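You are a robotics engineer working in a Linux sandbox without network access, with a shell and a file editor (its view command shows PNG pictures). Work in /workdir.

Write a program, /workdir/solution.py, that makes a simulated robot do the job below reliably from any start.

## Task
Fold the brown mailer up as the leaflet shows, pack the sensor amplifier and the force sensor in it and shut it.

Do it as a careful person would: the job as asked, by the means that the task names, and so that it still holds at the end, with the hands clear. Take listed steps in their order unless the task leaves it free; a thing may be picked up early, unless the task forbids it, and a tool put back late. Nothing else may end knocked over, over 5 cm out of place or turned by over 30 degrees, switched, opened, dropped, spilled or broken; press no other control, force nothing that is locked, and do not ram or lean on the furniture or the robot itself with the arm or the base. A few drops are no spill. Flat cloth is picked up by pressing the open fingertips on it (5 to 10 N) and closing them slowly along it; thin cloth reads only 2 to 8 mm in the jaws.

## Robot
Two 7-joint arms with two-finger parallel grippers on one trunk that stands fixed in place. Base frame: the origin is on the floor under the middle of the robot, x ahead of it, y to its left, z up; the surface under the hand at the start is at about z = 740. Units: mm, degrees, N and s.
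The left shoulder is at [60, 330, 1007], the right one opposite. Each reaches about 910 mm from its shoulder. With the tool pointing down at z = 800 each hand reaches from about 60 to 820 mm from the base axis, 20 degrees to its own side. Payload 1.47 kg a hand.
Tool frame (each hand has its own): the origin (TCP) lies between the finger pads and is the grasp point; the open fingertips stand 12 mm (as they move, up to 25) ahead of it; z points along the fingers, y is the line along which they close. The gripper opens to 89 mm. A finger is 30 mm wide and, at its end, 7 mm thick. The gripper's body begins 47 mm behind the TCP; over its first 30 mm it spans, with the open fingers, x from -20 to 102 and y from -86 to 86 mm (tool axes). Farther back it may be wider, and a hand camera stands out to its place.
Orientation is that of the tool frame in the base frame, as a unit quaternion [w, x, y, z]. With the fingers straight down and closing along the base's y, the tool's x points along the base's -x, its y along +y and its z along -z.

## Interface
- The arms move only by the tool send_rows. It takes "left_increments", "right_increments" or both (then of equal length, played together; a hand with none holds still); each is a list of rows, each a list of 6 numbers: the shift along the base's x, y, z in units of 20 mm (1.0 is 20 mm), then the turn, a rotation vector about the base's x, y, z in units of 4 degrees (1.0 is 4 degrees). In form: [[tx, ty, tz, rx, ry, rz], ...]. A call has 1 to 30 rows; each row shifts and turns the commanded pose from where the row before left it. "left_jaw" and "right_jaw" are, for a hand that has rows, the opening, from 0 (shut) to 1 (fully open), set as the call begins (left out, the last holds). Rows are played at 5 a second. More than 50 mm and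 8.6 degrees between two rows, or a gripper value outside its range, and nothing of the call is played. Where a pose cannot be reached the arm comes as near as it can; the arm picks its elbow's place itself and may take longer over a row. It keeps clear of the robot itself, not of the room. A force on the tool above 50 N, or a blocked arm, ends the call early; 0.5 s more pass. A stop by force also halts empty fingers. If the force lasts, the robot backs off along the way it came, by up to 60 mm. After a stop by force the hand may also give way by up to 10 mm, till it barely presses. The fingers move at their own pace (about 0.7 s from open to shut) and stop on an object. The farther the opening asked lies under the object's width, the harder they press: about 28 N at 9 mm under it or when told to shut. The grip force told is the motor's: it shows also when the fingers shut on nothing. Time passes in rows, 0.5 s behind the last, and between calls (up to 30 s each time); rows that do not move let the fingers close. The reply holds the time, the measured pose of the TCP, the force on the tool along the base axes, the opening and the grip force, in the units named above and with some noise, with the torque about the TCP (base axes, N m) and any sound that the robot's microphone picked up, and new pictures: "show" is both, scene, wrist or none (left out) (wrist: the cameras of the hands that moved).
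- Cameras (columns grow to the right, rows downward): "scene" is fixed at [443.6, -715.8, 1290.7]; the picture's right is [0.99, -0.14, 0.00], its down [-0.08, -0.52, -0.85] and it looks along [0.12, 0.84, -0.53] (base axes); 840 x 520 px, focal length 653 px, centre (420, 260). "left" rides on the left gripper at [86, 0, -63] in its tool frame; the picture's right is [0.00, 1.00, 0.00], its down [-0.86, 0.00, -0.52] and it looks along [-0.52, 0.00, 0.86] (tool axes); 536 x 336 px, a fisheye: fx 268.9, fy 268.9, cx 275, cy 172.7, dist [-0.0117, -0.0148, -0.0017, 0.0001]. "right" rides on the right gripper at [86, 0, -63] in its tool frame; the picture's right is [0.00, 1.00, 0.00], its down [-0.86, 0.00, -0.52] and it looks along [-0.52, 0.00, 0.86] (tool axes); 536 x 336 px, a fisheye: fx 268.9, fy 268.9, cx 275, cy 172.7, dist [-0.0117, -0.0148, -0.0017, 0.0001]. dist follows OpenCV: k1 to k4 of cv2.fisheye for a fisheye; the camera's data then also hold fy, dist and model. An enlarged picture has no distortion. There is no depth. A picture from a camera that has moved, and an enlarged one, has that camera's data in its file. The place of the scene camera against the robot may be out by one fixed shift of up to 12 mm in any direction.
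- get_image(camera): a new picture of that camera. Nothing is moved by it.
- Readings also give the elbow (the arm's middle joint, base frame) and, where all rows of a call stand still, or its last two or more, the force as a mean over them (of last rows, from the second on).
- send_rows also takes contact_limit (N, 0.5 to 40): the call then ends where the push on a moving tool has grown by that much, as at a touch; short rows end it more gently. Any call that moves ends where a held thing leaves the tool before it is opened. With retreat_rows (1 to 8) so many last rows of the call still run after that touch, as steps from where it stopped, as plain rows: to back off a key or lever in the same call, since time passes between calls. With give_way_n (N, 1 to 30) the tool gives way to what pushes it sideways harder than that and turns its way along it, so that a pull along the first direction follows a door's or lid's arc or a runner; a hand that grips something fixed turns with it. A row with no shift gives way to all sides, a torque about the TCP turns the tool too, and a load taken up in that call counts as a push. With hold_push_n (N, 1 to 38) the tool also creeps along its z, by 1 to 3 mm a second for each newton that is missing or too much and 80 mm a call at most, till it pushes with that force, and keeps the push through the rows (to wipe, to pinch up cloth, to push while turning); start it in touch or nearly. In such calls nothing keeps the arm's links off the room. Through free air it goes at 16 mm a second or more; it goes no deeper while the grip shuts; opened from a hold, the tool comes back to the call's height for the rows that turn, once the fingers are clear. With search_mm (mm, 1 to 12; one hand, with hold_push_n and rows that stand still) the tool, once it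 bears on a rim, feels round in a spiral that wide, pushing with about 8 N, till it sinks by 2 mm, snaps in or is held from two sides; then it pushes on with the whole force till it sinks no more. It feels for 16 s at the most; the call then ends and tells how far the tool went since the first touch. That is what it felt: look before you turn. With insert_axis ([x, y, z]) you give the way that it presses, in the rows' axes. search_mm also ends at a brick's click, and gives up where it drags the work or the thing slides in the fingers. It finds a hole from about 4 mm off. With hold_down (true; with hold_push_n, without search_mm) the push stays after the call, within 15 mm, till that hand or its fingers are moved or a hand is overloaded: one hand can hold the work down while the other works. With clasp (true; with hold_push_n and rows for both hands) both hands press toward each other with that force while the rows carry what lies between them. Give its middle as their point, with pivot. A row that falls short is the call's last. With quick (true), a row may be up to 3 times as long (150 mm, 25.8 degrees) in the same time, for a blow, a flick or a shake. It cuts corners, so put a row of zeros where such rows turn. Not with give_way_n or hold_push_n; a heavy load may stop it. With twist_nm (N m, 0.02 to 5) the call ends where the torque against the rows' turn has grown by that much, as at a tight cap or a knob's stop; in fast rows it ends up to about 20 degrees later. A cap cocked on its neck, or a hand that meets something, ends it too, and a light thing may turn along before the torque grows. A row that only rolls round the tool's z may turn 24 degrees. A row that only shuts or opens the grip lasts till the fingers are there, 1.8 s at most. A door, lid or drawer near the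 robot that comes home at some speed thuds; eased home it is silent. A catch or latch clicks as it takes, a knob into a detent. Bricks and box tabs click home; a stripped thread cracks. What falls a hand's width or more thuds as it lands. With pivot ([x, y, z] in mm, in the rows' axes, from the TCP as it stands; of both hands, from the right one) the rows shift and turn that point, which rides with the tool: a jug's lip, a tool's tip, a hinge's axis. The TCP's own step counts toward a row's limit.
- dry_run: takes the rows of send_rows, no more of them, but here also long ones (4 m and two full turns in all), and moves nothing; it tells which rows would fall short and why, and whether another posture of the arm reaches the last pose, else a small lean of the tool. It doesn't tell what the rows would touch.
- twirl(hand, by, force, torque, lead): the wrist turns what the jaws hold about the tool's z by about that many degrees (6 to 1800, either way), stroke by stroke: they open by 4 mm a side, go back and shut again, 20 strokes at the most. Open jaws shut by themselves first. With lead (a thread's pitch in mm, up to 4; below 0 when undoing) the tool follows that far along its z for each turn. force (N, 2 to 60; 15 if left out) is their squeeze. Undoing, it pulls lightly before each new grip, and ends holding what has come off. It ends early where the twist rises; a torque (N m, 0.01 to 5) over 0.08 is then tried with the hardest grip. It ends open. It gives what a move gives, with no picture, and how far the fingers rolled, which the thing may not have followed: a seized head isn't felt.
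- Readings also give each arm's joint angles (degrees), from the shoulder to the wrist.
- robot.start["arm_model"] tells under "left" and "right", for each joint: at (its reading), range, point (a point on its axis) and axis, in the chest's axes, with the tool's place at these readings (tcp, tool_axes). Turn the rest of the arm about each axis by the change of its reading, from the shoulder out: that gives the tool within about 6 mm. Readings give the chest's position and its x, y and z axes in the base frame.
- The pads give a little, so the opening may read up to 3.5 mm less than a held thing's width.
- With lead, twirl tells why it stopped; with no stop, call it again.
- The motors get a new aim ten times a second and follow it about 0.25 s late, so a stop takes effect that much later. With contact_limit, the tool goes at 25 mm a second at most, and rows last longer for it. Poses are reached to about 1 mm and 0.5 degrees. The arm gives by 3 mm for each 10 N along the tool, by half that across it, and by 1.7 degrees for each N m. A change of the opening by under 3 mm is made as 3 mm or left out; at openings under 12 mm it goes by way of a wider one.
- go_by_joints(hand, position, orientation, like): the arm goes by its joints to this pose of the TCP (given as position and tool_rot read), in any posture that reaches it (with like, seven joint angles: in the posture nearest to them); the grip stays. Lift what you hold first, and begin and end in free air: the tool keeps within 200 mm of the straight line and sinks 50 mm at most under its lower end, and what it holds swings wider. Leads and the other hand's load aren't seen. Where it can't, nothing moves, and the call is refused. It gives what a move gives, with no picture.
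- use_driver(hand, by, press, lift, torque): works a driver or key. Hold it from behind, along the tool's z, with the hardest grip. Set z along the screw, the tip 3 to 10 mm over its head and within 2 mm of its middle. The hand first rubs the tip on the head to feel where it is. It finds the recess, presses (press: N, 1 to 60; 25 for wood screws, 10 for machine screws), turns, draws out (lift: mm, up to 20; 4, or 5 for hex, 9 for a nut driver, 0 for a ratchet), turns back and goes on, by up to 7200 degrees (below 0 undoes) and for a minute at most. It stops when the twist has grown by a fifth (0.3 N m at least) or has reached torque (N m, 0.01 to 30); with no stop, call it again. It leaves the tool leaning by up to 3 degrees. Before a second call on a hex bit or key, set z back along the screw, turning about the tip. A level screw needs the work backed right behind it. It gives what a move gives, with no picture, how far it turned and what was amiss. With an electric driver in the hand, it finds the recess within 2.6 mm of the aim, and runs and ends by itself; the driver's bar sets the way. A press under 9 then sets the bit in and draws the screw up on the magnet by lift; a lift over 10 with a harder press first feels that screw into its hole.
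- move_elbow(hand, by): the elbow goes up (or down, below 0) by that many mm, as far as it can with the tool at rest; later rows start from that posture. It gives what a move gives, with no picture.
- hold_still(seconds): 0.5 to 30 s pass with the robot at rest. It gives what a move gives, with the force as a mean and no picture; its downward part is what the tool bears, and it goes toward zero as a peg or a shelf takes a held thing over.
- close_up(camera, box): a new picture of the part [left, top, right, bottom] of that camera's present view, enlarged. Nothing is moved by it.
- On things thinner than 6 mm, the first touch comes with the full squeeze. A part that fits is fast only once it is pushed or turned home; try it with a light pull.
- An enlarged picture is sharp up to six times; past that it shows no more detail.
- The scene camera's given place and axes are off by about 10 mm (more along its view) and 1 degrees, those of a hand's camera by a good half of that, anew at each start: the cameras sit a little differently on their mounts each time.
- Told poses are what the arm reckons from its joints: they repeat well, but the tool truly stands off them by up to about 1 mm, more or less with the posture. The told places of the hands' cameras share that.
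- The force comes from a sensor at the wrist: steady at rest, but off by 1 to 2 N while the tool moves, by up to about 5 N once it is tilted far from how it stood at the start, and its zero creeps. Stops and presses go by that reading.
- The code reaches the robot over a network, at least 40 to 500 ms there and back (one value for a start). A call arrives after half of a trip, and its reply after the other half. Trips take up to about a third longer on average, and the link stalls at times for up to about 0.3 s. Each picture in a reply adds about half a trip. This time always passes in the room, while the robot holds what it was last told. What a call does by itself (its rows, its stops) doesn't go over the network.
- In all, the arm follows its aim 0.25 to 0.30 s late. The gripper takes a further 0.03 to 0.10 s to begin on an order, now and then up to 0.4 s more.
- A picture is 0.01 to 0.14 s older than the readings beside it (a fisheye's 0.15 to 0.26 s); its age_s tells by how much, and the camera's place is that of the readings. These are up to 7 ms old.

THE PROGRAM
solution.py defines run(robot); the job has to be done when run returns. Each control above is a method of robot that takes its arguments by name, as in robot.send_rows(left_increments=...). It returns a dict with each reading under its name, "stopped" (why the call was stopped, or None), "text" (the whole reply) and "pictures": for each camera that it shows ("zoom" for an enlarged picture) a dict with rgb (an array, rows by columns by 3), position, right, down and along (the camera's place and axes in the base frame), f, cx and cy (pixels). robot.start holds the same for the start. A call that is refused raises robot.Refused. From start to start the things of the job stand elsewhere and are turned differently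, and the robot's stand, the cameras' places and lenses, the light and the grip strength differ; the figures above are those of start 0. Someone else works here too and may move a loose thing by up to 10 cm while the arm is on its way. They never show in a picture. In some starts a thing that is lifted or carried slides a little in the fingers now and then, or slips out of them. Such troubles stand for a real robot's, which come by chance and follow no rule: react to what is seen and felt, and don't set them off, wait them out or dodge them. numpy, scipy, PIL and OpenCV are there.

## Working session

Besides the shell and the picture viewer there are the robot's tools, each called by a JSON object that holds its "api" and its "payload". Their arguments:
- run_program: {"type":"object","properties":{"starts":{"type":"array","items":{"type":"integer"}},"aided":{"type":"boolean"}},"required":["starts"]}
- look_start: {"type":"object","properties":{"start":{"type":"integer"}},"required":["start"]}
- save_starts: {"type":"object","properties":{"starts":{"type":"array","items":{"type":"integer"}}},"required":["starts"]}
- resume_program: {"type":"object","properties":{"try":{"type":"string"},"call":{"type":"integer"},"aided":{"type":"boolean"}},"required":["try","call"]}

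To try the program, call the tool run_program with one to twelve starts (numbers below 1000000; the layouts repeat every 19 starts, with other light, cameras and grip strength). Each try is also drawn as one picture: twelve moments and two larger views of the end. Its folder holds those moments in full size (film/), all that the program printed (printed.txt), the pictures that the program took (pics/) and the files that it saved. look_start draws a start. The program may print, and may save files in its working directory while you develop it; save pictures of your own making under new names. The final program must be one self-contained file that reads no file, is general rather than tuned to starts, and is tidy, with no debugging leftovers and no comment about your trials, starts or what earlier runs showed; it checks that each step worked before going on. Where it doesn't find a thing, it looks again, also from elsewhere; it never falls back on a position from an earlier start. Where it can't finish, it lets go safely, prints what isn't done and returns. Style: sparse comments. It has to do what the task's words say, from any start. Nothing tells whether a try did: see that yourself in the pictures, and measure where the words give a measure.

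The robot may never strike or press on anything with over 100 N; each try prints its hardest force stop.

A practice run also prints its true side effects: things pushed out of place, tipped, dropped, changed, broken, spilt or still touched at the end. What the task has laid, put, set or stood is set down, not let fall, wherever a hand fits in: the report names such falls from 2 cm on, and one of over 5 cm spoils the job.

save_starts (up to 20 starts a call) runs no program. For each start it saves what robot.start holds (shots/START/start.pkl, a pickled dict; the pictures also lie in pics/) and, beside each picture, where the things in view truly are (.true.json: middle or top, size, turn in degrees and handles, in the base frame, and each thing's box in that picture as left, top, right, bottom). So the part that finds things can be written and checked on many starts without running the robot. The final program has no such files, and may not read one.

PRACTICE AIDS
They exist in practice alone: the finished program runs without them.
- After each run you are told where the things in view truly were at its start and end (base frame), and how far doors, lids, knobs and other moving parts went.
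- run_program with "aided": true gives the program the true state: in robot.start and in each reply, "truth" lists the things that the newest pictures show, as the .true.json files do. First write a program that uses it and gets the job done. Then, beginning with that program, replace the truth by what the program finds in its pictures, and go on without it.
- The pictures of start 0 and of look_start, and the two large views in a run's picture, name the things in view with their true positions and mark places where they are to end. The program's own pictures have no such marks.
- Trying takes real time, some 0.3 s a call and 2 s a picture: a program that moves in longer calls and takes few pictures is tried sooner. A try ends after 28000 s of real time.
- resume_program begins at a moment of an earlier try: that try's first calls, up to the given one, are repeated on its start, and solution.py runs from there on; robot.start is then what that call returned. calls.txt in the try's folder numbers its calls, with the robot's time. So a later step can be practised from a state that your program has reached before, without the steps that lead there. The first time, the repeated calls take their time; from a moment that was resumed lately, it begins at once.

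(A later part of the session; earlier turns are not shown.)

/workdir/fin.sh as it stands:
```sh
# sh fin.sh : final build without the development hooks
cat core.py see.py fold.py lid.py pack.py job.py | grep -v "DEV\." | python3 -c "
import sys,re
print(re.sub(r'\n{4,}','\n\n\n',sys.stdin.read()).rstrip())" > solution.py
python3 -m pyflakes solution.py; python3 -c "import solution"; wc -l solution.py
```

```bash
cd /workdir; cat runs/064_start59/dev.txt | cut -c1-190 | head -120; grep -A4 swing runs/064_start75/dev.txt | cut -c1-200
```

```text
== 0 lay_out #0 t0 gap 999 slack 999
    sensor [713.8 261.9 138. ] [ 1.8 -1.1 -1. ]
    force  [ 705.5 -189.5    0. ] [ 0.5 -1.5  0. ]
#18 [589.1 -48.4 -38.4] err [ 0.9  0.  -0.3] q1.00 
  #24 row 4 (right hand): the held thing left the tool
  #26 row 2 (right hand): the held thing left the tool
    sensor [713.7 262.  138.4] [ 1.7 -1.  -0.6]
    force  [ 671.  -123.5    0. ] [ 0.  -1.5  0. ]
#46 [509.7 -40.8 -14.8] err [1.1 0.2 0.1] q0.97 
    sensor [713.9 262.4 138.4] [ 1.9 -0.6 -0.6]
    force  [ 650. -101.    0.] [ 1. -3.  0.]
#72 [475.6 -50.8  -3.4] err [ 0.9  0.2 -0.3] q0.96 
    park sensor amplifier [713.9 262.4 138.4] [705. 260.   0.]
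    sensor [712.8 262.6 138.4] [ 0.8 -0.4 -0.6]
    held [ 1.4 -0.2 -3.4] (array([-1.8,  0.4]), 0)
    held [2.8 1.2 0. ] (array([ 2., -1.]), 1)
  #88 row 7 (left hand): the force on the tool changed by as much as was asked; the commanded pose now li
   set L [207.4 323.5 7.7] F[-0.2 -0.3 0.3] w42.1
    park force sensor [ 650. -101.    0.] [ 680. -215.    0.]
    force  [649.6 -98.2   0. ] [ 0.6 -0.2  0. ]
    held [  2.    1.2 -20. ] (array([-0.6,  0.2]), 0)
    held [-0.4  0.4  0. ] (array([-1.,  0.]), 0)
  #105 row 8 (right hand): the force on the tool changed by as much as was asked; the commanded pose now l
   set R [ 217.6 -151.1 6.7] F[ 0.3 0.2 -0.2] w49.9
    sensor [704.8 258.2   0. ] [ 1.8 -0.8  0. ]
    force  [ 681.5 -213.5    0. ] [-1.5  0.5  0. ]
#126 [475.7 -50.7  -3.4] err [ 1.   0.3 -0.3] q0.94 
== 1 raise_walls #129 t200 gap 91 slack 52
    table -0.20248063804922367
#141 [477.8 -53.4  -3.4] err [ 1.5 -0.3 -0.2] q0.76 
   up L [ 25.8 -24.3 8.7] F[-1.5 2.6 26.6] w0.0 R [-79. -40.8 22.8] F[-5.7 -0.4 0.4] w41.1
   up L [ 26.4 -24.3 8.7] F[-2.4 3.2 28.6] w0.0 R [-31.7 -39.5 43.9] F[-0.7 -0. 0.7] w40.3
   pinch R [-46.1 -40.3 30.8] F[-2.7 -0.5 0.8] w2.1
#162 [473.7 -55.7  -0.5] err [ 0.7 -0.3 -0.4] q0.91 front 91/90
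   swing L [174.4 98. 11.4] F[-2. 1.3 19.5] w0.0 R [133.6 -39.6 84.3] F[0.5 0.6 5.4] w2.1
#175 [475.  -56.8  -0.7] err [ 1.  -0.4 -0.6] q0.83 back 73/72 lid -1/-0
     front 90
   front L [ 16.7 124. 11.6] F[-3.4 1. 24.2] w0.0 R [ 1.9 19.7 31.6] F[ 0.2 -0.4 2.9] w20.0
#189 [476.4 -56.8   0.3] err [ 0.5 -0.2 -0.5] q1.01 front 84/85 back 73/72 lid -1/-0
#194 [510.2 -56.1  -1.4] err [ 0.4 -0.  -0.2] q1.07 back 73/72 lid -1/-0
     front 87
== 2 fold_ears #194 t321 gap 15 slack 25
#197 [510.2 -56.1  -1.4] err [ 0.4 -0.  -0.2] q1.06 back 73/72 lid -1/-0
#204 [509.1 -56.6  -1.4] err [ 0.1 -0.6 -0.4] q1.06 back 74/74 lid -1/-0 left back ear 82/82
#211 [509.3 -56.5  -1.4] err [ 0.2 -0.4 -0.4] q1.06 back 74/74 lid -1/-0 left front ear 82/81
     Lbe 82
#219 [509.5 -55.6  -2. ] err [1.5 0.8 0. ] q1.04 back 74/73 lid -1/-0
     Lfe 81
#226 [509.  -56.2  -2. ] err [1.  0.5 0. ] q1.05 back 75/75 lid -0/-0 right back ear 82/83
#233 [509.3 -55.8  -2. ] err [1.3 0.9 0. ] q1.07 back 75/75 lid -1/-0 right front ear 80/80
     Rbe 83
== 3 roll_sides #233 t403 gap 84 slack 112
#239 [509.2 -55.7  -2.1] err [ 1.2  1.  -0. ] q1.07 back 84/84 lid -1/-0
     Rfe 80
#242 [509.3 -55.6  -2.1] err [ 1.3  1.1 -0.1] q1.08 back 84/84 lid -1/-0
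  #260 heard: click
   slid R [ 5.9 -77. 16.1] F[-2.8 -8.2 31.1] w6.8
#266 [509.  -56.4  -2.1] err [ 1.   0.3 -0.1] q1.09 right outer 89 lid -1/-0
     Rfe 89 Rinner 93 Rtop 86 back 88
#274 [508.7 -57.8  -2.4] err [-0.2 -0.7 -0.3] q1.05 back 89/88 lid -1/-0
     Rbe 89 Router 90
  #292 heard: click
   slid L [ 6. 76.5 18.1] F[-4.6 9.5 31.1] w6.5
#298 [507.2 -57.5  -2.6] err [-1.8 -0.4 -0.5] q1.02 left outer 89 lid 3/-0
     Lfe 89 Ltop 95 front 89
== 4 pack #300 t509 gap 21 slack 154
    sensor [705.1 261.1   0. ] [2.1 2.1 0. ]
    held [-2.   1.6  0. ] (array([-2.1, -0.1]), 0)
#313 [509.3 -56.8  -2.8] err [ 1.3  0.2 -0.7] q1.17 lid 1/-0
    held [2.8 3.6 2.8] (array([-1.7, -0.5]), 0)
  #318 row 16 (left hand): the force on the tool changed by as much as was asked; the commanded pose now l
   set L [-0.2 27.7 9.8] F[-0.8 -0.2 0.1] w42.1
#325 [507.8 -53.1  -2.9] err [ 0.8 -0.1 -0. ] q1.13 lid 1/-0
     Linner 85 Louter 90
    packed? sensor amplifier [ -1.2  26.4 176.6]
    force  [ 681.1 -213.1    0. ] [-1.9  0.9  0. ]
    held [ -1.2  -0.4 -10.7] (array([1.9, 0.1]), 0)
#338 [507.8 -53.4  -2.3] err [ 0.8 -0.4  0.6] q1.20 lid 1
     Lbe 89
    held [-2.8  0.4  2.3] (array([1.4, 1. ]), 0)
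  #343 row 16 (right hand): the force on the tool changed by as much as was asked; the commanded pose now 
   set R [ 5.7 -28.2 13.3] F[ 0.2 0.6 -0.7] w49.9
#350 [507.5 -54.7  -2.6] err [ 0.5 -0.3 -0.5] q1.12 lid 1/-0
    packed? force sensor [  6.4 -27.3   0. ]
== 5 fold_flaps #350 t590 gap 999 slack 134
#354 [507.2 -54.2  -2.7] err [ 0.2  0.1 -0.6] q1.04 back 90 lid -1
#372 [507.6 -54.7  -3.3] err [-0.4 -0.1 -0.4] q1.12 left wing 88/88 lid 1/0
     back 90
#381 [508.8 -54.5  -3. ] err [ 0.8 -0.1 -0. ] q1.16 tuck 73/73 lid 1/0
     Lwing 88
#403 [509.2 -54.3  -3.6] err [ 0.9  0.4 -0.5] q1.18 right wing 90/88 lid -1
     tuck 73
== 6 shut #403 t678 gap 63 slack 61
#409 [506.1 -55.1  -4.4] err [-0.9 -0.5 -1.4] q0.98 lid 36/35
     Rwing 88 tuck 121
   tucked R [-33.4 -9.4 72.2] F[ 0.1 -0.1 2.4] w37.7
   closed R [-34. -8.9 56.4] F[-0.2 -1.2 5.3] w37.7
#419 [505.4 -54.4  -3.5] err [ 0.   0.2 -0.4] q1.13 lid 89
   pressed R [-26.3 0.7 55.7] F[-4. -5. 19.6] w0.0
#427 [507.1 -52.   -3.3] err [ 0.7  1.  -0.2] q1.24 lid 85
== 7 stand_clear #427 t722 gap 29 slack 31
The mailer is folded, packed and shut.
   swing L [174.3 99.6 11.7] F[-3.2 3.6 19.7] w0.0 R [134. -40.4 83.8] F[ 0.2 -0.8 4.8] w2.0
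#166 [475.2 -56.4   0.9] err [ 1.3 -0.1  0. ] q0.87 back 73/72 lid -0/0
     front 90
   front L [ 15.6 124.1 12.2] F[-3.3 3. 24.6] w0.0 R [ 1.9 20.1 31.8] F[-1.5 0.3 3. ] w20.1
#180 [476.2 -55.8   1.6] err [1.2 0.3 0.4] q1.00 front 85/85 back 73/72 lid -0/0
```

View /workdir/runs/064_start59/film.png

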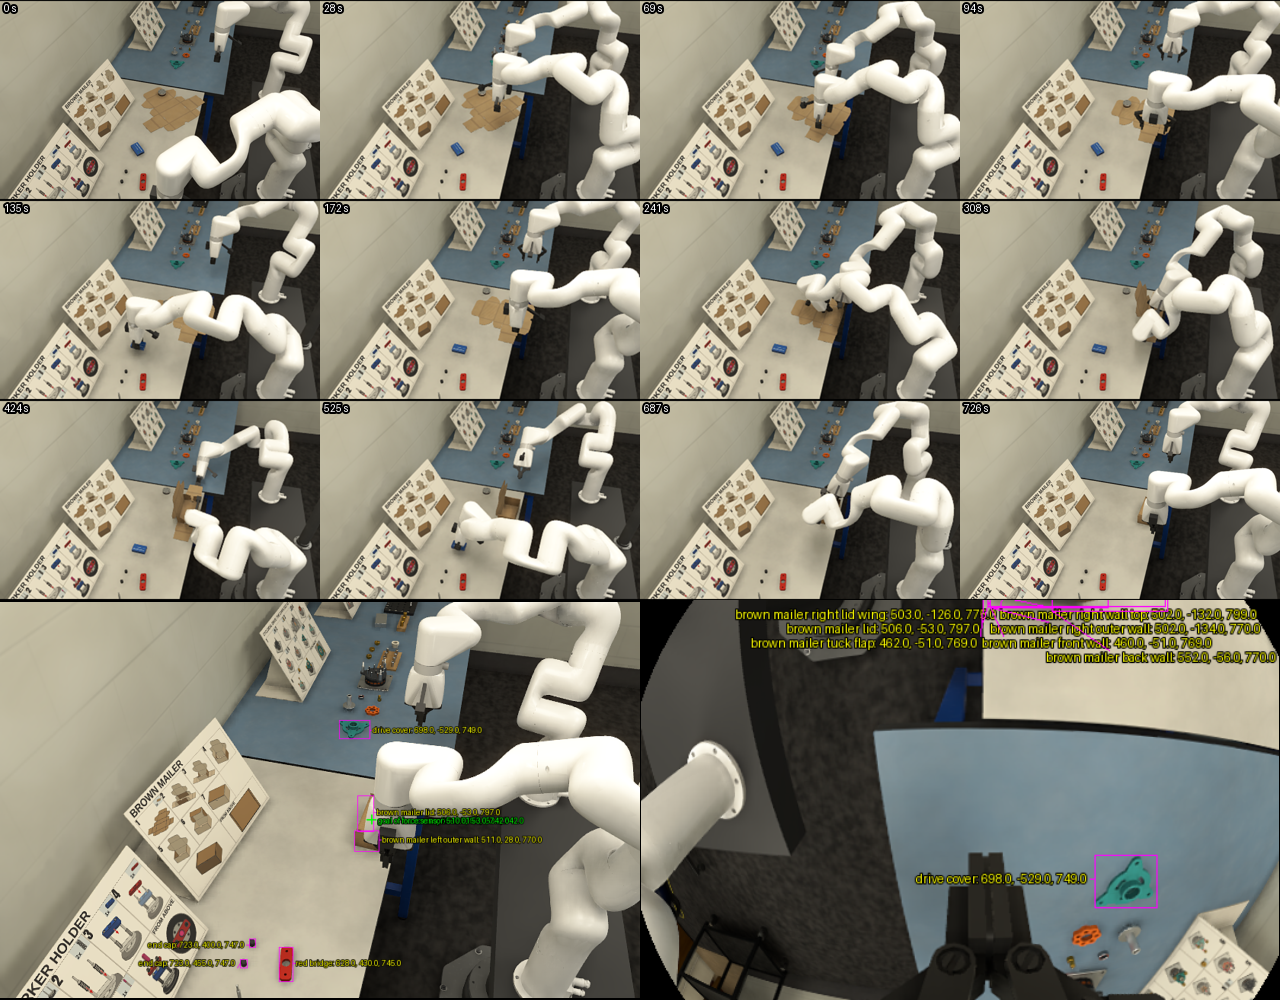

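```bash
cd /workdir && for d in runs/064_start*; do echo "== $d: $(grep -c '   up ' $d/dev.txt) up, $(grep -c ' swing ' $d/dev.txt) swing, $(grep -c ' slid ' $d/dev.txt) slid, $(grep -c ' seat ' $d/dev.txt) seat, $(grep -c '   set ' $d/dev.txt) set, $(grep -c tucked $d/dev.txt) tucked, $(grep -c pressed $d/dev.txt) pressed; minq $(grep -o ' q[0-9.]*' $d/dev.txt | sort | head -1); gaps $(grep -o 'gap [0-9]* slack [-0-9]*' $d/dev.txt | awk '{printf "%s/%s ",$2,$4}')"; grep -E '!!|other folds|  gap #|out of reach|thud|blocked' $d/dev.txt | cut -c1-170; grep -E 'wing [0-9]|tuck [0-9]+/| lid [0-9]+/[0-9]+$' $d/dev.txt | grep -oE '(left wing|right wing|tuck) [0-9]+(/[0-9]+)?' | tr '\n' ' '; echo; tail -3 $d/dev.txt | head -1; done
```

```text
== runs/064_start57: 3 up, 1 swing, 2 slid, 1 seat, 4 set, 1 tucked, 1 pressed; minq  q0.82; gaps 999/999 91/98 14/26 84/147 20/168 100/195 65/92 30/70 
    other folds [('lid', 35, 51)] [90.9 91.2]
left wing 88/88 tuck 73/72 right wing 86/89 tuck 124 
#436 [463.7 -80.8   1.1] err [-0.3  0.9  0.3] q0.97 lid 90
== runs/064_start58: 3 up, 1 swing, 2 slid, 0 seat, 3 set, 1 tucked, 1 pressed; minq  q0.83; gaps 999/999 91/98 14/26 85/145 20/168 999/152 65/70 30/84 
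left wing 87/89 tuck 75/73 right wing 84/89 tuck 123 
#387 [ 465.9 -113.5    0. ] err [ 0.5  1.5 -0.2] q0.98 lid 85
== runs/064_start59: 2 up, 1 swing, 2 slid, 0 seat, 4 set, 1 tucked, 1 pressed; minq  q0.76; gaps 999/999 91/52 15/25 84/112 21/154 999/134 63/61 29/31 
left wing 88/88 tuck 73/73 right wing 90/88 tuck 121 
#427 [507.1 -52.   -3.3] err [ 0.7  1.  -0.2] q1.24 lid 85
== runs/064_start60: 2 up, 1 swing, 2 slid, 1 seat, 2 set, 1 tucked, 1 pressed; minq  q0.85; gaps 999/999 54/98 14/27 84/155 21/184 999/17 65/101 29/66 
left wing 88/89 tuck 75/73 right wing 85/88 tuck 121 
     Linner 86
== runs/064_start62: 5 up, 1 swing, 2 slid, 0 seat, 3 set, 1 tucked, 1 pressed; minq  q0.89; gaps 999/999 85/98 15/27 85/157 21/184 999/153 65/103 30/67 
left wing 90/88 tuck 73/73 right wing 90/88 tuck 123 
#400 [461.3 -55.5  -0.1] err [0.  0.5 0. ] q0.97 lid 91
== runs/064_start63: 2 up, 1 swing, 2 slid, 1 seat, 3 set, 1 tucked, 1 pressed; minq  q0.76; gaps 999/999 91/98 14/27 84/154 20/188 100/95 65/100 29/67 
left wing 87/89 tuck 76/74 right wing 88/89 tuck 124 
#393 [463.3 -56.3  -1.6] err [0.3 1.7 0.1] q0.91 lid 92/92
== runs/064_start69: 3 up, 1 swing, 2 slid, 1 seat, 5 set, 1 tucked, 1 pressed; minq  q0.89; gaps 999/999 91/98 14/28 85/157 21/182 999/128 65/105 30/65 
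left wing 87/88 tuck 69/73 right wing 77/90 tuck 120 
#474 [464.2 -57.6   0.2] err [-0.8  0.4  0.2] q0.96 lid 91
== runs/064_start71: 2 up, 1 swing, 2 slid, 1 seat, 3 set, 1 tucked, 1 pressed; minq  q0.81; gaps 999/999 48/98 14/25 84/157 20/183 999/68 65/96 30/64 
left wing 87/90 tuck 73/72 right wing 87/89 tuck 121 
#393 [464.9 -55.4  -2.1] err [ 0.9  0.6 -0. ] q1.05 lid 89/92
== runs/064_start72: 2 up, 1 swing, 2 slid, 0 seat, 3 set, 1 tucked, 1 pressed; minq  q0.83; gaps 999/999 77/98 14/28 86/155 22/181 999/78 64/99 29/66 
left wing 88/88 tuck 74/72 right wing 88/89 tuck 122 
#409 [463.6 -56.4  -1.7] err [-0.1 -0.4  0.2] q0.98 lid 85
== runs/064_start73: 2 up, 1 swing, 2 slid, 1 seat, 4 set, 1 tucked, 1 pressed; minq  q0.81; gaps 999/999 91/98 15/26 83/154 20/184 999/153 64/100 30/66 
left wing 89/88 tuck 75/74 right wing 86/89 tuck 121 
#437 [463.7 -55.4  -1.6] err [-0.6  2.6  0.3] q0.95 lid 90
== runs/064_start75: 2 up, 1 swing, 2 slid, 0 seat, 4 set, 1 tucked, 1 pressed; minq  q0.84; gaps 999/999 91/98 13/24 85/140 22/160 999/175 65/73 28/85 
left wing 89/88 tuck 74/72 right wing 83/88 tuck 123 
#418 [ 461.4 -110.1   -0.1] err [ 0.4  0.9 -0.1] q1.03 lid 88
```

```bash
cd /workdir && grep -H 'packed?' runs/064_start*/dev.txt | cut -c10-120; sed -n 1,50p runs/064_start69/dev.txt | cut -c1-150; sh fin.sh 2>&1 | tail -1; grep -c DEV solution.py; md5sum solution.py
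```

```text
start57/dev.txt:    packed? sensor amplifier [  6.   27.6 180. ]
start57/dev.txt:    packed? force sensor [  1.8 -27.6   0. ]
start58/dev.txt:    packed? sensor amplifier [ 2.5 25.3  0. ]
start58/dev.txt:    packed? force sensor [  4.8 -27.5   0. ]
start59/dev.txt:    packed? sensor amplifier [ -1.2  26.4 176.6]
start59/dev.txt:    packed? force sensor [  6.4 -27.3   0. ]
start60/dev.txt:    packed? sensor amplifier [ 3.  24.6  0. ]
start60/dev.txt:    packed? force sensor [  5.2 -27.5   0. ]
start62/dev.txt:    packed? sensor amplifier [  3.6  26.9 177.5]
start62/dev.txt:    packed? force sensor [  1.2 -27.6   0. ]
start63/dev.txt:    packed? sensor amplifier [  1.1  26.7 177.4]
start63/dev.txt:    packed? force sensor [  1.7 -26.    0. ]
start69/dev.txt:    packed? sensor amplifier [-2.6 25.2  0. ]
start69/dev.txt:    packed? force sensor [  0.3 -26.8   0. ]
start71/dev.txt:    packed? sensor amplifier [  2.8  26.6 177. ]
start71/dev.txt:    packed? force sensor [  6.1 -25.8   0. ]
start72/dev.txt:    packed? sensor amplifier [-3.  24.7  0. ]
start72/dev.txt:    packed? force sensor [  4.3 -25.9   0. ]
start73/dev.txt:    packed? sensor amplifier [ 2.9 26.5  0. ]
start73/dev.txt:    packed? force sensor [  4.9 -26.7   0. ]
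start75/dev.txt:    packed? sensor amplifier [-1.1 26.4  0. ]
start75/dev.txt:    packed? force sensor [  2.8 -25.9   0. ]
== 0 lay_out #0 t0 gap 999 slack 999
    sensor [645.2 253.8  33.7] [-0.8 -0.2 -0.3]
    force  [ 666.5 -140.     0. ] [-1.5  0.   0. ]
#18 [431.4 -18.6  13.3] err [-0.3  0.1  0.1] q1.00 
    park force sensor [ 666.5 -140.     0. ] [ 685. -165.    0.]
    force  [ 670.1 -139.6    0. ] [2.1 0.4 0. ]
    held [  0.4  -0.4 -17.3] (array([-1.1, -1.4]), 0)
    held [-0.4  0.4  0. ] (array([-2.,  0.]), 0)
  #34 row 7 (right hand): the force on the tool changed by as much as was asked; the commanded pose now l
   set R [ 214.5 -200.6 8. ] F[0.2 0.7 0.5] w49.6
    sensor [645.  253.7  33.7] [-1.  -0.3 -0.3]
    force  [ 681.5 -164.     0. ] [-1.5  1.   0. ]
#55 [431.4 -18.6  13.2] err [-0.4 -0.   0.1] q1.01 
  #61 row 14 (left hand): the held thing left the tool
    sensor [644.5 253.8  33.7] [-1.5 -0.2 -0.3]
    force  [ 683.  -165.5    0. ] [ 0.  -0.5  0. ]
#82 [474.4 -49.9   2.8] err [-0.6  0.1 -0.2] q1.04 
    park sensor amplifier [644.5 253.8  33.7] [430. 325.   0.]
    sensor [645.7 253.7  33.7] [-0.3 -0.3 -0.3]
    held [-0.3 -0.3  0. ] (array([ 1.3, -0.7]), 0)
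    held [ 0.4 -0.4  0. ] (array([ 2., -1.]), 0)
  #98 row 7 (left hand): the force on the tool changed by as much as was asked; the commanded pose now li
   set L [-25.7 376.1 8. ] F[-0.3 0.3 0.7] w42.0
    sensor [430.2 322.8   0. ] [-0.8 -1.2  0. ]
    force  [ 681.5 -164.     0. ] [-1.5  1.   0. ]
#119 [474.5 -49.9   2.8] err [-0.5  0.1 -0.2] q1.03 
    park force sensor [ 681.5 -164.     0. ] [ 695. -170.    0.]
    force  [ 685.1 -164.4    0. ] [2.1 0.6 0. ]
    held [  1.2   2.  -14.8] (array([-2.1,  0.4]), 0)
    held [1.2 0.4 0. ] (array([ 0., -1.]), 0)
  #135 row 7 (right hand): the force on the tool changed by as much as was asked; the commanded pose now l
   set R [ 216.6 -130.6 8.4] F[0.7 0.1 0.2] w49.6
    sensor [429.5 322.7 180. ] [-1.5 -1.3  0. ]
    force  [ 695. -170.    0.] [0. 0. 0.]
#156 [474.5 -50.    2.8] err [-0.5  0.  -0.1] q1.03 
== 1 raise_walls #159 t274 gap 91 slack 98
    table 0.29751936195077633
#171 [475.6 -51.1   2.8] err [-1.3  0.7 -0.1] q0.89 
   up L [ 27. -25.8 8.3] F[-2.9 2.5 27.3] w0.0 R [-74. -40.2 24.2] F[-0.1 0.1 -0.3] w40.0
   up L [ 27.9 -26.2 8.4] F[-1.7 1.7 26.6] w0.0 R [-75.8 -40.5 23.8] F[-5.1 -0.7 0. ] w40.8
   up L [ 28.2 -26.3 8.3] F[-1.7 1.8 28.1] w0.0 R [-29.1 -40.1 44.1] F[-1.1 -0.5 -0.1] w40.0
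   pinch R [-44. -39.9 31.4] F[ 2. 0.7 -0.5] w2.0
#198 [470.1 -57.2   0.1] err [-0.9 -0.2  0.1] q0.97 front 91/90
   swing L [174.1 99.4 11.1] F[-1.5 0.3 18.9] w0.0 R [134.2 -40.6 85.5] F[1.6 0.3 6.6] w2.0
#211 [470.1 -58.4   0.2] err [-0.8 -0.4  0.2] q0.96 back 72/72 lid -1/-0
     front 90
   front L [ 16.8 124.3 11.4] F[-3.1 0.6 24.8] w0.0 R [ 2.2 20.5 32. ] F[-1.1 0.2 2.5] w20.0
#225 [470.5 -58.    0.5] err [-0.5 -0.4  0.2] q1.16 front 85/84 back 72/72 lid -0/-0
#230 [469.4 -55.8  -0.3] err [-0.4 -0.7 -0.1] q1.09 back 72/72 lid -0/-0
     front 87
1409 solution.py
0
4b6ae29f0869bc68c084674116456caa  solution.py
```

{"api": "run_program", "payload": {"starts": [100,101,102,103,104,105,106,107,108,109]}}

```text
start 100: the program ran to its end; ended at 735 s after 420 calls; force stops 0; side effects: none; picture: runs/065_start100/film.png
truly, at the start (base frame, mm): brown mailer middle [491.0, 18.0, 741.0], turned -67.0 degrees; sensor amplifier middle [680.0, 228.0, 748.0], turned 6.0 degrees; brown mailer inside top [495.0, 19.0, 742.0], turned -67.0 degrees; force sensor middle [592.0, -187.0, 749.0], turned 70.0 degrees; brown mailer left inner wall middle [425.0, 177.0, 741.0], turned to 0.0 degrees (shut 90.0, open 0.0); brown mailer left wall top middle [437.0, 148.0, 741.0], turned to 0.0 degrees (shut 90.0, open 0.0); brown mailer left back ear middle [521.0, 137.0, 741.0], turned to 0.0 degrees (shut 90.0, open 0.0); brown mailer left outer wall middle [449.0, 119.0, 741.0], turned to -0.0 degrees (shut 90.0, open 0.0); brown mailer left lid wing middle [593.0, 162.0, 741.0], turned to 0.0 degrees (shut 90.0, open 0.0); red bridge middle [528.0, 430.0, 745.0], turned -75.0 degrees; end cap middle [623.0, 400.0, 747.0], turned -90.0 degrees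; brown mailer left front ear middle [386.0, 81.0, 741.0], turned to -0.0 degrees (shut 90.0, open 0.0); brown mailer right front ear middle [461.0, -101.0, 741.0], turned to 0.0 degrees (shut 90.0, open 0.0); brown mailer back wall middle [561.0, 47.0, 741.0], turned to -0.0 degrees (shut 90.0, open 0.0); end cap middle [623.0, 455.0, 747.0], turned -90.0 degrees; brown mailer lid middle [629.0, 75.0, 741.0], turned to -0.0 degrees (shut 90.0, open 0.0)
truly, at the end (base frame, mm): brown mailer inside top [472.0, -56.0, 742.0], turned -89.0 degrees; brown mailer right wall top middle [469.0, -135.0, 799.0], turned to 94.7 degrees (shut 90.0, open 0.0); brown mailer right lid wing middle [469.0, -129.0, 775.0], turned to 89.0 degrees (shut 90.0, open 0.0); brown mailer right outer wall middle [469.0, -137.0, 770.0], turned to 89.6 degrees (shut 90.0, open 0.0); brown mailer right inner wall middle [469.0, -132.0, 770.0], turned to 84.6 degrees (shut 90.0, open 0.0); brown mailer lid middle [468.0, -56.0, 797.0], turned to 91.5 degrees (shut 90.0, open 0.0); red bridge middle [528.0, 430.0, 745.0], turned -75.0 degrees; brown mailer front wall middle [422.0, -56.0, 769.0], turned to 89.2 degrees (shut 90.0, open 0.0); brown mailer tuck flap middle [424.0, -56.0, 769.0], turned to 88.1 degrees (shut 90.0, open 0.0); brown mailer left wall top middle [467.0, 23.0, 799.0], turned to 91.3 degrees (shut 90.0, open 0.0); brown mailer back wall middle [513.0, -56.0, 770.0], turned to 91.2 degrees (shut 90.0, open 0.0); brown mailer left outer wall middle [467.0, 25.0, 770.0], turned to 89.5 degrees (shut 90.0, open 0.0); end cap middle [623.0, 400.0, 747.0], turned -90.0 degrees; brown mailer left lid wing middle [468.0, 17.0, 775.0], turned to 89.0 degrees (shut 90.0, open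 0.0); end cap middle [623.0, 455.0, 747.0], turned -90.0 degrees; drive cover middle [598.0, -529.0, 749.0], turned -115.0 degrees
truly, parts that move: brown mailer left inner wall turns from 90 (shut) to 0 (open) degrees: 0 at the start, 0 to 109 on the way, 88 at the end; brown mailer left wall top turns from 90 (shut) to 0 (open) degrees: 0 at the start, 0 to 103.8 on the way, 91.3 at the end; brown mailer left back ear turns from 90 (shut) to 0 (open) degrees: 0 at the start, -1.6 to 146.2 on the way, 89.4 at the end; brown mailer left outer wall turns from 90 (shut) to 0 (open) degrees: -0 at the start, -2.6 to 90.4 on the way, 89.5 at the end; brown mailer left lid wing turns from 90 (shut) to 0 (open) degrees: 0 at the start, -0.3 to 151 on the way, 89 at the end; brown mailer left front ear turns from 90 (shut) to 0 (open) degrees: -0 at the start, -5.2 to 141.1 on the way, 89.4 at the end; brown mailer right front ear turns from 90 (shut) to 0 (open) degrees: 0 at the start, -5.2 to 140.6 on the way, 89.4 at the end; brown mailer back wall turns from 90 (shut) to 0 (open) degrees: -0 at the start, -0 to 91.3 on the way, 91.2 at the end
The mailer is folded, packed and shut.

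start 101: the program ran to its end; ended at 724 s after 394 calls; force stops 0; side effects: none; picture: runs/065_start101/film.png
truly, at the start (base frame, mm): brown mailer middle [475.0, -67.0, 741.0], turned -110.0 degrees; sensor amplifier middle [566.0, 207.0, 748.0], turned 20.0 degrees; brown mailer inside top [479.0, -68.0, 742.0], turned -110.0 degrees; force sensor middle [739.0, -210.0, 749.0], turned -99.0 degrees; brown mailer left front ear middle [439.0, 50.0, 741.0], turned to -0.0 degrees (shut 90.0, open 0.0); brown mailer right back ear middle [511.0, -184.0, 741.0], turned to 0.0 degrees (shut 90.0, open 0.0); brown mailer left wall top middle [522.0, 66.0, 741.0], turned to -0.0 degrees (shut 90.0, open 0.0); brown mailer left inner wall middle [533.0, 95.0, 741.0], turned to -0.0 degrees (shut 90.0, open 0.0); brown mailer right inner wall middle [418.0, -229.0, 741.0], turned to -0.0 degrees (shut 90.0, open 0.0); brown mailer right wall top middle [428.0, -200.0, 741.0], turned to -0.0 degrees (shut 90.0, open 0.0); brown mailer left outer wall middle [512.0, 37.0, 741.0], turned to -0.0 degrees (shut 90.0, open 0.0); brown mailer right lid wing middle [584.0, -205.0, 741.0], turned to 0.0 degrees (shut 90.0, open 0.0); brown mailer right outer wall middle [438.0, -170.0, 741.0], turned to -0.0 degrees (shut 90.0, open 0.0); brown mailer front wall middle [405.0, -42.0, 741.0], turned to 0.0 degrees (shut 90.0, open 0.0); brown mailer left back ear middle [577.0, 1.0, 741.0], turned to 0.0 degrees (shut 90.0, open 0.0); brown mailer back wall middle [546.0, -92.0, 741.0], turned to -0.0 degrees (shut 90.0, open 0.0)
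truly, at the end (base frame, mm): brown mailer inside top [465.0, -53.0, 742.0], turned -92.0 degrees; brown mailer right wall top middle [458.0, -132.0, 799.0], turned to 94.7 degrees (shut 90.0, open 0.0); brown mailer right lid wing middle [459.0, -126.0, 775.0], turned to 89.0 degrees (shut 90.0, open 0.0); brown mailer right outer wall middle [458.0, -134.0, 770.0], turned to 89.6 degrees (shut 90.0, open 0.0); brown mailer right inner wall middle [458.0, -129.0, 770.0], turned to 84.6 degrees (shut 90.0, open 0.0); red bridge middle [528.0, 380.0, 745.0], turned -75.0 degrees; brown mailer lid middle [461.0, -53.0, 797.0], turned to 91.5 degrees (shut 90.0, open 0.0); brown mailer left wall top middle [463.0, 25.0, 799.0], turned to 94.0 degrees (shut 90.0, open 0.0); brown mailer front wall middle [414.0, -52.0, 769.0], turned to 89.2 degrees (shut 90.0, open 0.0); brown mailer tuck flap middle [416.0, -52.0, 769.0], turned to 88.1 degrees (shut 90.0, open 0.0); end cap middle [623.0, 350.0, 747.0], turned -90.0 degrees; brown mailer back wall middle [506.0, -55.0, 770.0], turned to 91.2 degrees (shut 90.0, open 0.0); brown mailer left outer wall middle [464.0, 28.0, 770.0], turned to 89.6 degrees (shut 90.0, open 0.0); brown mailer left lid wing middle [464.0, 20.0, 775.0], turned to 89.0 degrees (shut 90.0, open 0.0); end cap middle [623.0, 405.0, 747.0], turned -90.0 degrees; drive cover middle [598.0, -579.0, 749.0], turned -115.0 degrees
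truly, parts that move: brown mailer left front ear turns from 90 (shut) to 0 (open) degrees: -0 at the start, -4.4 to 143.8 on the way, 89.4 at the end; brown mailer right back ear turns from 90 (shut) to 0 (open) degrees: 0 at the start, 0 to 145 on the way, 89.4 at the end; brown mailer left wall top turns from 90 (shut) to 0 (open) degrees: -0 at the start, -0 to 103.4 on the way, 94 at the end; brown mailer left inner wall turns from 90 (shut) to 0 (open) degrees: -0 at the start, -0 to 106.6 on the way, 85.3 at the end; brown mailer right inner wall turns from 90 (shut) to 0 (open) degrees: -0 at the start, -0 to 107.5 on the way, 84.6 at the end; brown mailer right wall top turns from 90 (shut) to 0 (open) degrees: -0 at the start, -0 to 96.4 on the way, 94.7 at the end; brown mailer left outer wall turns from 90 (shut) to 0 (open) degrees: -0 at the start, -2.9 to 90.4 on the way, 89.6 at the end; brown mailer right lid wing turns from 90 (shut) to 0 (open) degrees: 0 at the start, -0.7 to 150.3 on the way, 89 at the end
The mailer is folded, packed and shut.

start 102: the program ran to its end; ended at 836 s after 432 calls; force stops 0; side effects: none; picture: runs/065_start102/film.png
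truly, at the start (base frame, mm): brown mailer middle [449.0, -135.0, 741.0], turned -122.0 degrees; sensor amplifier middle [647.0, 141.0, 748.0], turned -178.0 degrees; brown mailer inside top [452.0, -137.0, 742.0], turned -122.0 degrees; force sensor middle [663.0, -288.0, 750.0], turned -151.0 degrees; brown mailer right lid wing middle [526.0, -294.0, 741.0], turned to 0.0 degrees (shut 90.0, open 0.0); brown mailer right back ear middle [459.0, -257.0, 741.0], turned to 0.0 degrees (shut 90.0, open 0.0); brown mailer right inner wall middle [358.0, -281.0, 741.0], turned to -0.0 degrees (shut 90.0, open 0.0); brown mailer right wall top middle [374.0, -255.0, 741.0], turned to -0.0 degrees (shut 90.0, open 0.0); brown mailer lid middle [575.0, -214.0, 741.0], turned to 0.0 degrees (shut 90.0, open 0.0); brown mailer right outer wall middle [391.0, -229.0, 741.0], turned to 0.0 degrees (shut 90.0, open 0.0); brown mailer tuck flap middle [635.0, -251.0, 741.0], turned to -0.0 degrees (shut 90.0, open 0.0); brown mailer back wall middle [512.0, -175.0, 741.0], turned to 0.0 degrees (shut 90.0, open 0.0); brown mailer right front ear middle [335.0, -180.0, 741.0], turned to -0.0 degrees (shut 90.0, open 0.0); brown mailer left front ear middle [438.0, -13.0, 741.0], turned to -0.0 degrees (shut 90.0, open 0.0); brown mailer left lid wing middle [625.0, -134.0, 741.0], turned to 0.0 degrees (shut 90.0, open 0.0); brown mailer front wall middle [385.0, -96.0, 741.0], turned to -0.0 degrees (shut 90.0, open 0.0)
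truly, at the end (base frame, mm): brown mailer inside top [470.0, -80.0, 742.0], turned -93.0 degrees; brown mailer right wall top middle [462.0, -159.0, 799.0], turned to 94.8 degrees (shut 90.0, open 0.0); brown mailer right lid wing middle [463.0, -152.0, 775.0], turned to 90.0 degrees (shut 90.0, open 0.0); brown mailer right outer wall middle [462.0, -161.0, 770.0], turned to 89.6 degrees (shut 90.0, open 0.0); brown mailer right inner wall middle [463.0, -156.0, 770.0], turned to 84.5 degrees (shut 90.0, open 0.0); brown mailer lid middle [466.0, -80.0, 797.0], turned to 91.5 degrees (shut 90.0, open 0.0); brown mailer front wall middle [420.0, -78.0, 769.0], turned to 89.2 degrees (shut 90.0, open 0.0); brown mailer tuck flap middle [422.0, -78.0, 769.0], turned to 88.1 degrees (shut 90.0, open 0.0); brown mailer back wall middle [511.0, -82.0, 770.0], turned to 91.2 degrees (shut 90.0, open 0.0); brown mailer left wall top middle [470.0, -1.0, 799.0], turned to 92.9 degrees (shut 90.0, open 0.0); brown mailer left lid wing middle [470.0, -7.0, 775.0], turned to 89.0 degrees (shut 90.0, open 0.0); brown mailer left inner wall middle [470.0, -4.0, 770.0], turned to 86.4 degrees (shut 90.0, open 0.0); brown mailer left outer wall middle [470.0, 1.0, 770.0], turned to 89.5 degrees (shut 90.0, open 0.0); holder leaflet middle [787.0, 500.0, 873.0], turned -90.0 degrees; drive cover middle [548.0, -629.0, 749.0], turned -115.0 degrees
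truly, parts that move: brown mailer right lid wing turns from 90 (shut) to 0 (open) degrees: 0 at the start, -0.6 to 153.4 on the way, 90 at the end; brown mailer right back ear turns from 90 (shut) to 0 (open) degrees: 0 at the start, 0 to 144.4 on the way, 89.4 at the end; brown mailer right inner wall turns from 90 (shut) to 0 (open) degrees: -0 at the start, -0 to 107.9 on the way, 84.5 at the end; brown mailer right wall top turns from 90 (shut) to 0 (open) degrees: -0 at the start, -0 to 96.5 on the way, 94.8 at the end; brown mailer lid turns from 90 (shut) to 0 (open) degrees: 0 at the start, -1.4 to 91.5 on the way, 91.5 at the end; brown mailer right outer wall turns from 90 (shut) to 0 (open) degrees: 0 at the start, -2.7 to 90.4 on the way, 89.6 at the end; brown mailer tuck flap turns from 90 (shut) to 0 (open) degrees: -0 at the start, -0.1 to 126.8 on the way, 88.1 at the end; brown mailer back wall turns from 90 (shut) to 0 (open) degrees: 0 at the start, 0 to 91.3 on the way, 91.2 at the end
The mailer is folded, packed and shut.

start 103: the program ran to its end; ended at 820 s after 421 calls; force stops 0; side effects: none; picture: runs/065_start103/film.png
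truly, at the start (base frame, mm): brown mailer middle [438.0, -110.0, 741.0], turned -69.0 degrees; sensor amplifier middle [503.0, 167.0, 748.0], turned -162.0 degrees; brown mailer inside top [441.0, -108.0, 742.0], turned -69.0 degrees; force sensor middle [617.0, -254.0, 749.0], turned -75.0 degrees; brown mailer right wall top middle [488.0, -242.0, 741.0], turned to -0.0 degrees (shut 90.0, open 0.0); brown mailer right outer wall middle [477.0, -213.0, 741.0], turned to -0.0 degrees (shut 90.0, open 0.0); brown mailer right inner wall middle [499.0, -270.0, 741.0], turned to -0.0 degrees (shut 90.0, open 0.0); brown mailer right front ear middle [404.0, -228.0, 741.0], turned to -0.0 degrees (shut 90.0, open 0.0); brown mailer left back ear middle [471.0, 8.0, 741.0], turned to 0.0 degrees (shut 90.0, open 0.0); brown mailer left inner wall middle [376.0, 51.0, 741.0], turned to -0.0 degrees (shut 90.0, open 0.0); brown mailer left wall top middle [387.0, 22.0, 741.0], turned to -0.0 degrees (shut 90.0, open 0.0); brown mailer left lid wing middle [544.0, 31.0, 741.0], turned to 0.0 degrees (shut 90.0, open 0.0); brown mailer left outer wall middle [398.0, -7.0, 741.0], turned to -0.0 degrees (shut 90.0, open 0.0); brown mailer right back ear middle [541.0, -175.0, 741.0], turned to 0.0 degrees (shut 90.0, open 0.0); brown mailer front wall middle [368.0, -136.0, 741.0], turned to 0.0 degrees (shut 90.0, open 0.0); brown mailer back wall middle [508.0, -83.0, 741.0], turned to -0.0 degrees (shut 90.0, open 0.0)
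truly, at the end (base frame, mm): brown mailer inside top [476.0, -80.0, 742.0], turned -92.0 degrees; brown mailer right wall top middle [468.0, -158.0, 799.0], turned to 90.6 degrees (shut 90.0, open 0.0); brown mailer right lid wing middle [469.0, -152.0, 775.0], turned to 89.0 degrees (shut 90.0, open 0.0); brown mailer right outer wall middle [468.0, -161.0, 770.0], turned to 89.5 degrees (shut 90.0, open 0.0); brown mailer right inner wall middle [469.0, -155.0, 771.0], turned to 88.7 degrees (shut 90.0, open 0.0); brown mailer lid middle [471.0, -80.0, 797.0], turned to 91.5 degrees (shut 90.0, open 0.0); brown mailer front wall middle [425.0, -78.0, 769.0], turned to 89.2 degrees (shut 90.0, open 0.0); brown mailer tuck flap middle [427.0, -78.0, 769.0], turned to 88.1 degrees (shut 90.0, open 0.0); brown mailer back wall middle [517.0, -81.0, 770.0], turned to 91.2 degrees (shut 90.0, open 0.0); brown mailer left wall top middle [475.0, -1.0, 799.0], turned to 94.1 degrees (shut 90.0, open 0.0); brown mailer left lid wing middle [475.0, -7.0, 775.0], turned to 89.0 degrees (shut 90.0, open 0.0); brown mailer left outer wall middle [475.0, 1.0, 770.0], turned to 89.6 degrees (shut 90.0, open 0.0); holder leaflet middle [787.0, 500.0, 873.0], turned -90.0 degrees; drive cover middle [548.0, -629.0, 749.0], turned -115.0 degrees
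truly, parts that move: brown mailer right wall top turns from 90 (shut) to 0 (open) degrees: -0 at the start, -0 to 92 on the way, 90.6 at the end; brown mailer right outer wall turns from 90 (shut) to 0 (open) degrees: -0 at the start, -3 to 90.4 on the way, 89.5 at the end; brown mailer right inner wall turns from 90 (shut) to 0 (open) degrees: -0 at the start, -0 to 109.9 on the way, 88.7 at the end; brown mailer right front ear turns from 90 (shut) to 0 (open) degrees: -0 at the start, -5.4 to 143 on the way, 89.4 at the end; brown mailer left back ear turns from 90 (shut) to 0 (open) degrees: 0 at the start, -1.2 to 145.5 on the way, 89.4 at the end; brown mailer left inner wall turns from 90 (shut) to 0 (open) degrees: -0 at the start, -0 to 105.6 on the way, 85.2 at the end; brown mailer left wall top turns from 90 (shut) to 0 (open) degrees: -0 at the start, -0 to 103.8 on the way, 94.1 at the end; brown mailer left lid wing turns from 90 (shut) to 0 (open) degrees: 0 at the start, -0.3 to 148.6 on the way, 89 at the end
The mailer is folded, packed and shut.

start 104: the program ran to its end; ended at 975 s after 497 calls; force stops 0; side effects: none; picture: runs/065_start104/film.png
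truly, at the start (base frame, mm): brown mailer middle [535.0, -211.0, 741.0], turned -105.0 degrees; sensor amplifier middle [718.0, 46.0, 748.0], turned 23.0 degrees; brown mailer inside top [539.0, -213.0, 742.0], turned -105.0 degrees; force sensor middle [734.0, -313.0, 751.0], turned -38.0 degrees; brown mailer right front ear middle [439.0, -287.0, 741.0], turned to 0.0 degrees (shut 90.0, open 0.0); brown mailer right inner wall middle [490.0, -377.0, 741.0], turned to -0.0 degrees (shut 90.0, open 0.0); brown mailer right wall top middle [498.0, -348.0, 741.0], turned to -0.0 degrees (shut 90.0, open 0.0); brown mailer right outer wall middle [506.0, -318.0, 741.0], turned to 0.0 degrees (shut 90.0, open 0.0); holder base middle [578.0, 450.0, 806.0], turned -90.0 degrees; brown mailer front wall middle [463.0, -192.0, 741.0], turned to 0.0 degrees (shut 90.0, open 0.0); brown mailer right back ear middle [580.0, -326.0, 741.0], turned to 0.0 degrees (shut 90.0, open 0.0); brown mailer back wall middle [608.0, -231.0, 741.0], turned to 0.0 degrees (shut 90.0, open 0.0); red bridge middle [528.0, 280.0, 745.0], turned -75.0 degrees; brown mailer right lid wing middle [654.0, -342.0, 741.0], turned to 0.0 degrees (shut 90.0, open 0.0); brown mailer left front ear middle [491.0, -97.0, 741.0], turned to -0.0 degrees (shut 90.0, open 0.0); end cap middle [623.0, 305.0, 747.0], turned -90.0 degrees
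truly, at the end (base frame, mm): brown mailer inside top [466.0, -117.0, 742.0], turned -89.0 degrees; brown mailer right wall top middle [464.0, -196.0, 799.0], turned to 94.4 degrees (shut 90.0, open 0.0); brown mailer right outer wall middle [464.0, -198.0, 770.0], turned to 89.6 degrees (shut 90.0, open 0.0); brown mailer right inner wall middle [464.0, -193.0, 770.0], turned to 84.9 degrees (shut 90.0, open 0.0); brown mailer lid middle [462.0, -117.0, 797.0], turned to 91.5 degrees (shut 90.0, open 0.0); red bridge middle [528.0, 280.0, 745.0], turned -75.0 degrees; brown mailer front wall middle [416.0, -118.0, 769.0], turned to 89.2 degrees (shut 90.0, open 0.0); brown mailer tuck flap middle [418.0, -118.0, 769.0], turned to 88.1 degrees (shut 90.0, open 0.0); brown mailer back wall middle [508.0, -116.0, 770.0], turned to 91.2 degrees (shut 90.0, open 0.0); brown mailer left wall top middle [461.0, -38.0, 799.0], turned to 94.1 degrees (shut 90.0, open 0.0); end cap middle [623.0, 250.0, 747.0], turned -90.0 degrees; end cap middle [623.0, 305.0, 747.0], turned -90.0 degrees; brown mailer left lid wing middle [462.0, -44.0, 775.0], turned to 89.0 degrees (shut 90.0, open 0.0); brown mailer left inner wall middle [461.0, -41.0, 770.0], turned to 85.1 degrees (shut 90.0, open 0.0); brown mailer left front ear middle [434.0, -39.0, 768.0], turned to 89.4 degrees (shut 90.0, open 0.0); brown mailer left outer wall middle [461.0, -36.0, 770.0], turned to 89.6 degrees (shut 90.0, open 0.0)
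truly, parts that move: brown mailer right front ear turns from 90 (shut) to 0 (open) degrees: 0 at the start, -4.3 to 144.2 on the way, 89.4 at the end; brown mailer right inner wall turns from 90 (shut) to 0 (open) degrees: -0 at the start, -0 to 109.1 on the way, 84.9 at the end; brown mailer right wall top turns from 90 (shut) to 0 (open) degrees: -0 at the start, -0 to 96.3 on the way, 94.4 at the end; brown mailer right outer wall turns from 90 (shut) to 0 (open) degrees: 0 at the start, -3.3 to 90.4 on the way, 89.6 at the end; brown mailer front wall turns from 90 (shut) to 0 (open) degrees: 0 at the start, -32.8 to 141.6 on the way, 89.2 at the end; brown mailer right back ear turns from 90 (shut) to 0 (open) degrees: 0 at the start, 0 to 142.7 on the way, 89.4 at the end; brown mailer back wall turns from 90 (shut) to 0 (open) degrees: 0 at the start, 0 to 91.3 on the way, 91.2 at the end; brown mailer right lid wing turns from 90 (shut) to 0 (open) degrees: 0 at the start, -0.1 to 151.7 on the way, 89 at the end
The mailer is folded, packed and shut.

start 105: the program ran to its end; ended at 847 s after 465 calls; force stops 0; side effects: none; picture: runs/065_start105/film.png
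truly, at the start (base frame, mm): brown mailer middle [543.0, -39.0, 741.0], turned -117.0 degrees; sensor amplifier middle [687.0, 157.0, 748.0], turned 40.0 degrees; brown mailer inside top [547.0, -40.0, 742.0], turned -117.0 degrees; force sensor middle [677.0, -195.0, 751.0], turned 101.0 degrees; brown mailer left front ear middle [523.0, 82.0, 741.0], turned to -0.0 degrees (shut 90.0, open 0.0); brown mailer right inner wall middle [464.0, -191.0, 741.0], turned to -0.0 degrees (shut 90.0, open 0.0); brown mailer right wall top middle [478.0, -164.0, 741.0], turned to -0.0 degrees (shut 90.0, open 0.0); brown mailer front wall middle [477.0, -4.0, 741.0], turned to -0.0 degrees (shut 90.0, open 0.0); brown mailer right outer wall middle [493.0, -136.0, 741.0], turned to 0.0 degrees (shut 90.0, open 0.0); brown mailer right front ear middle [433.0, -92.0, 741.0], turned to 0.0 degrees (shut 90.0, open 0.0); brown mailer left outer wall middle [594.0, 59.0, 741.0], turned to 0.0 degrees (shut 90.0, open 0.0); brown mailer left wall top middle [608.0, 87.0, 741.0], turned to 0.0 degrees (shut 90.0, open 0.0); brown mailer left inner wall middle [622.0, 114.0, 741.0], turned to -0.0 degrees (shut 90.0, open 0.0); brown mailer right back ear middle [563.0, -159.0, 741.0], turned to 0.0 degrees (shut 90.0, open 0.0); brown mailer left back ear middle [653.0, 15.0, 741.0], turned to 0.0 degrees (shut 90.0, open 0.0); brown mailer right lid wing middle [633.0, -190.0, 741.0], turned to 0.0 degrees (shut 90.0, open 0.0)
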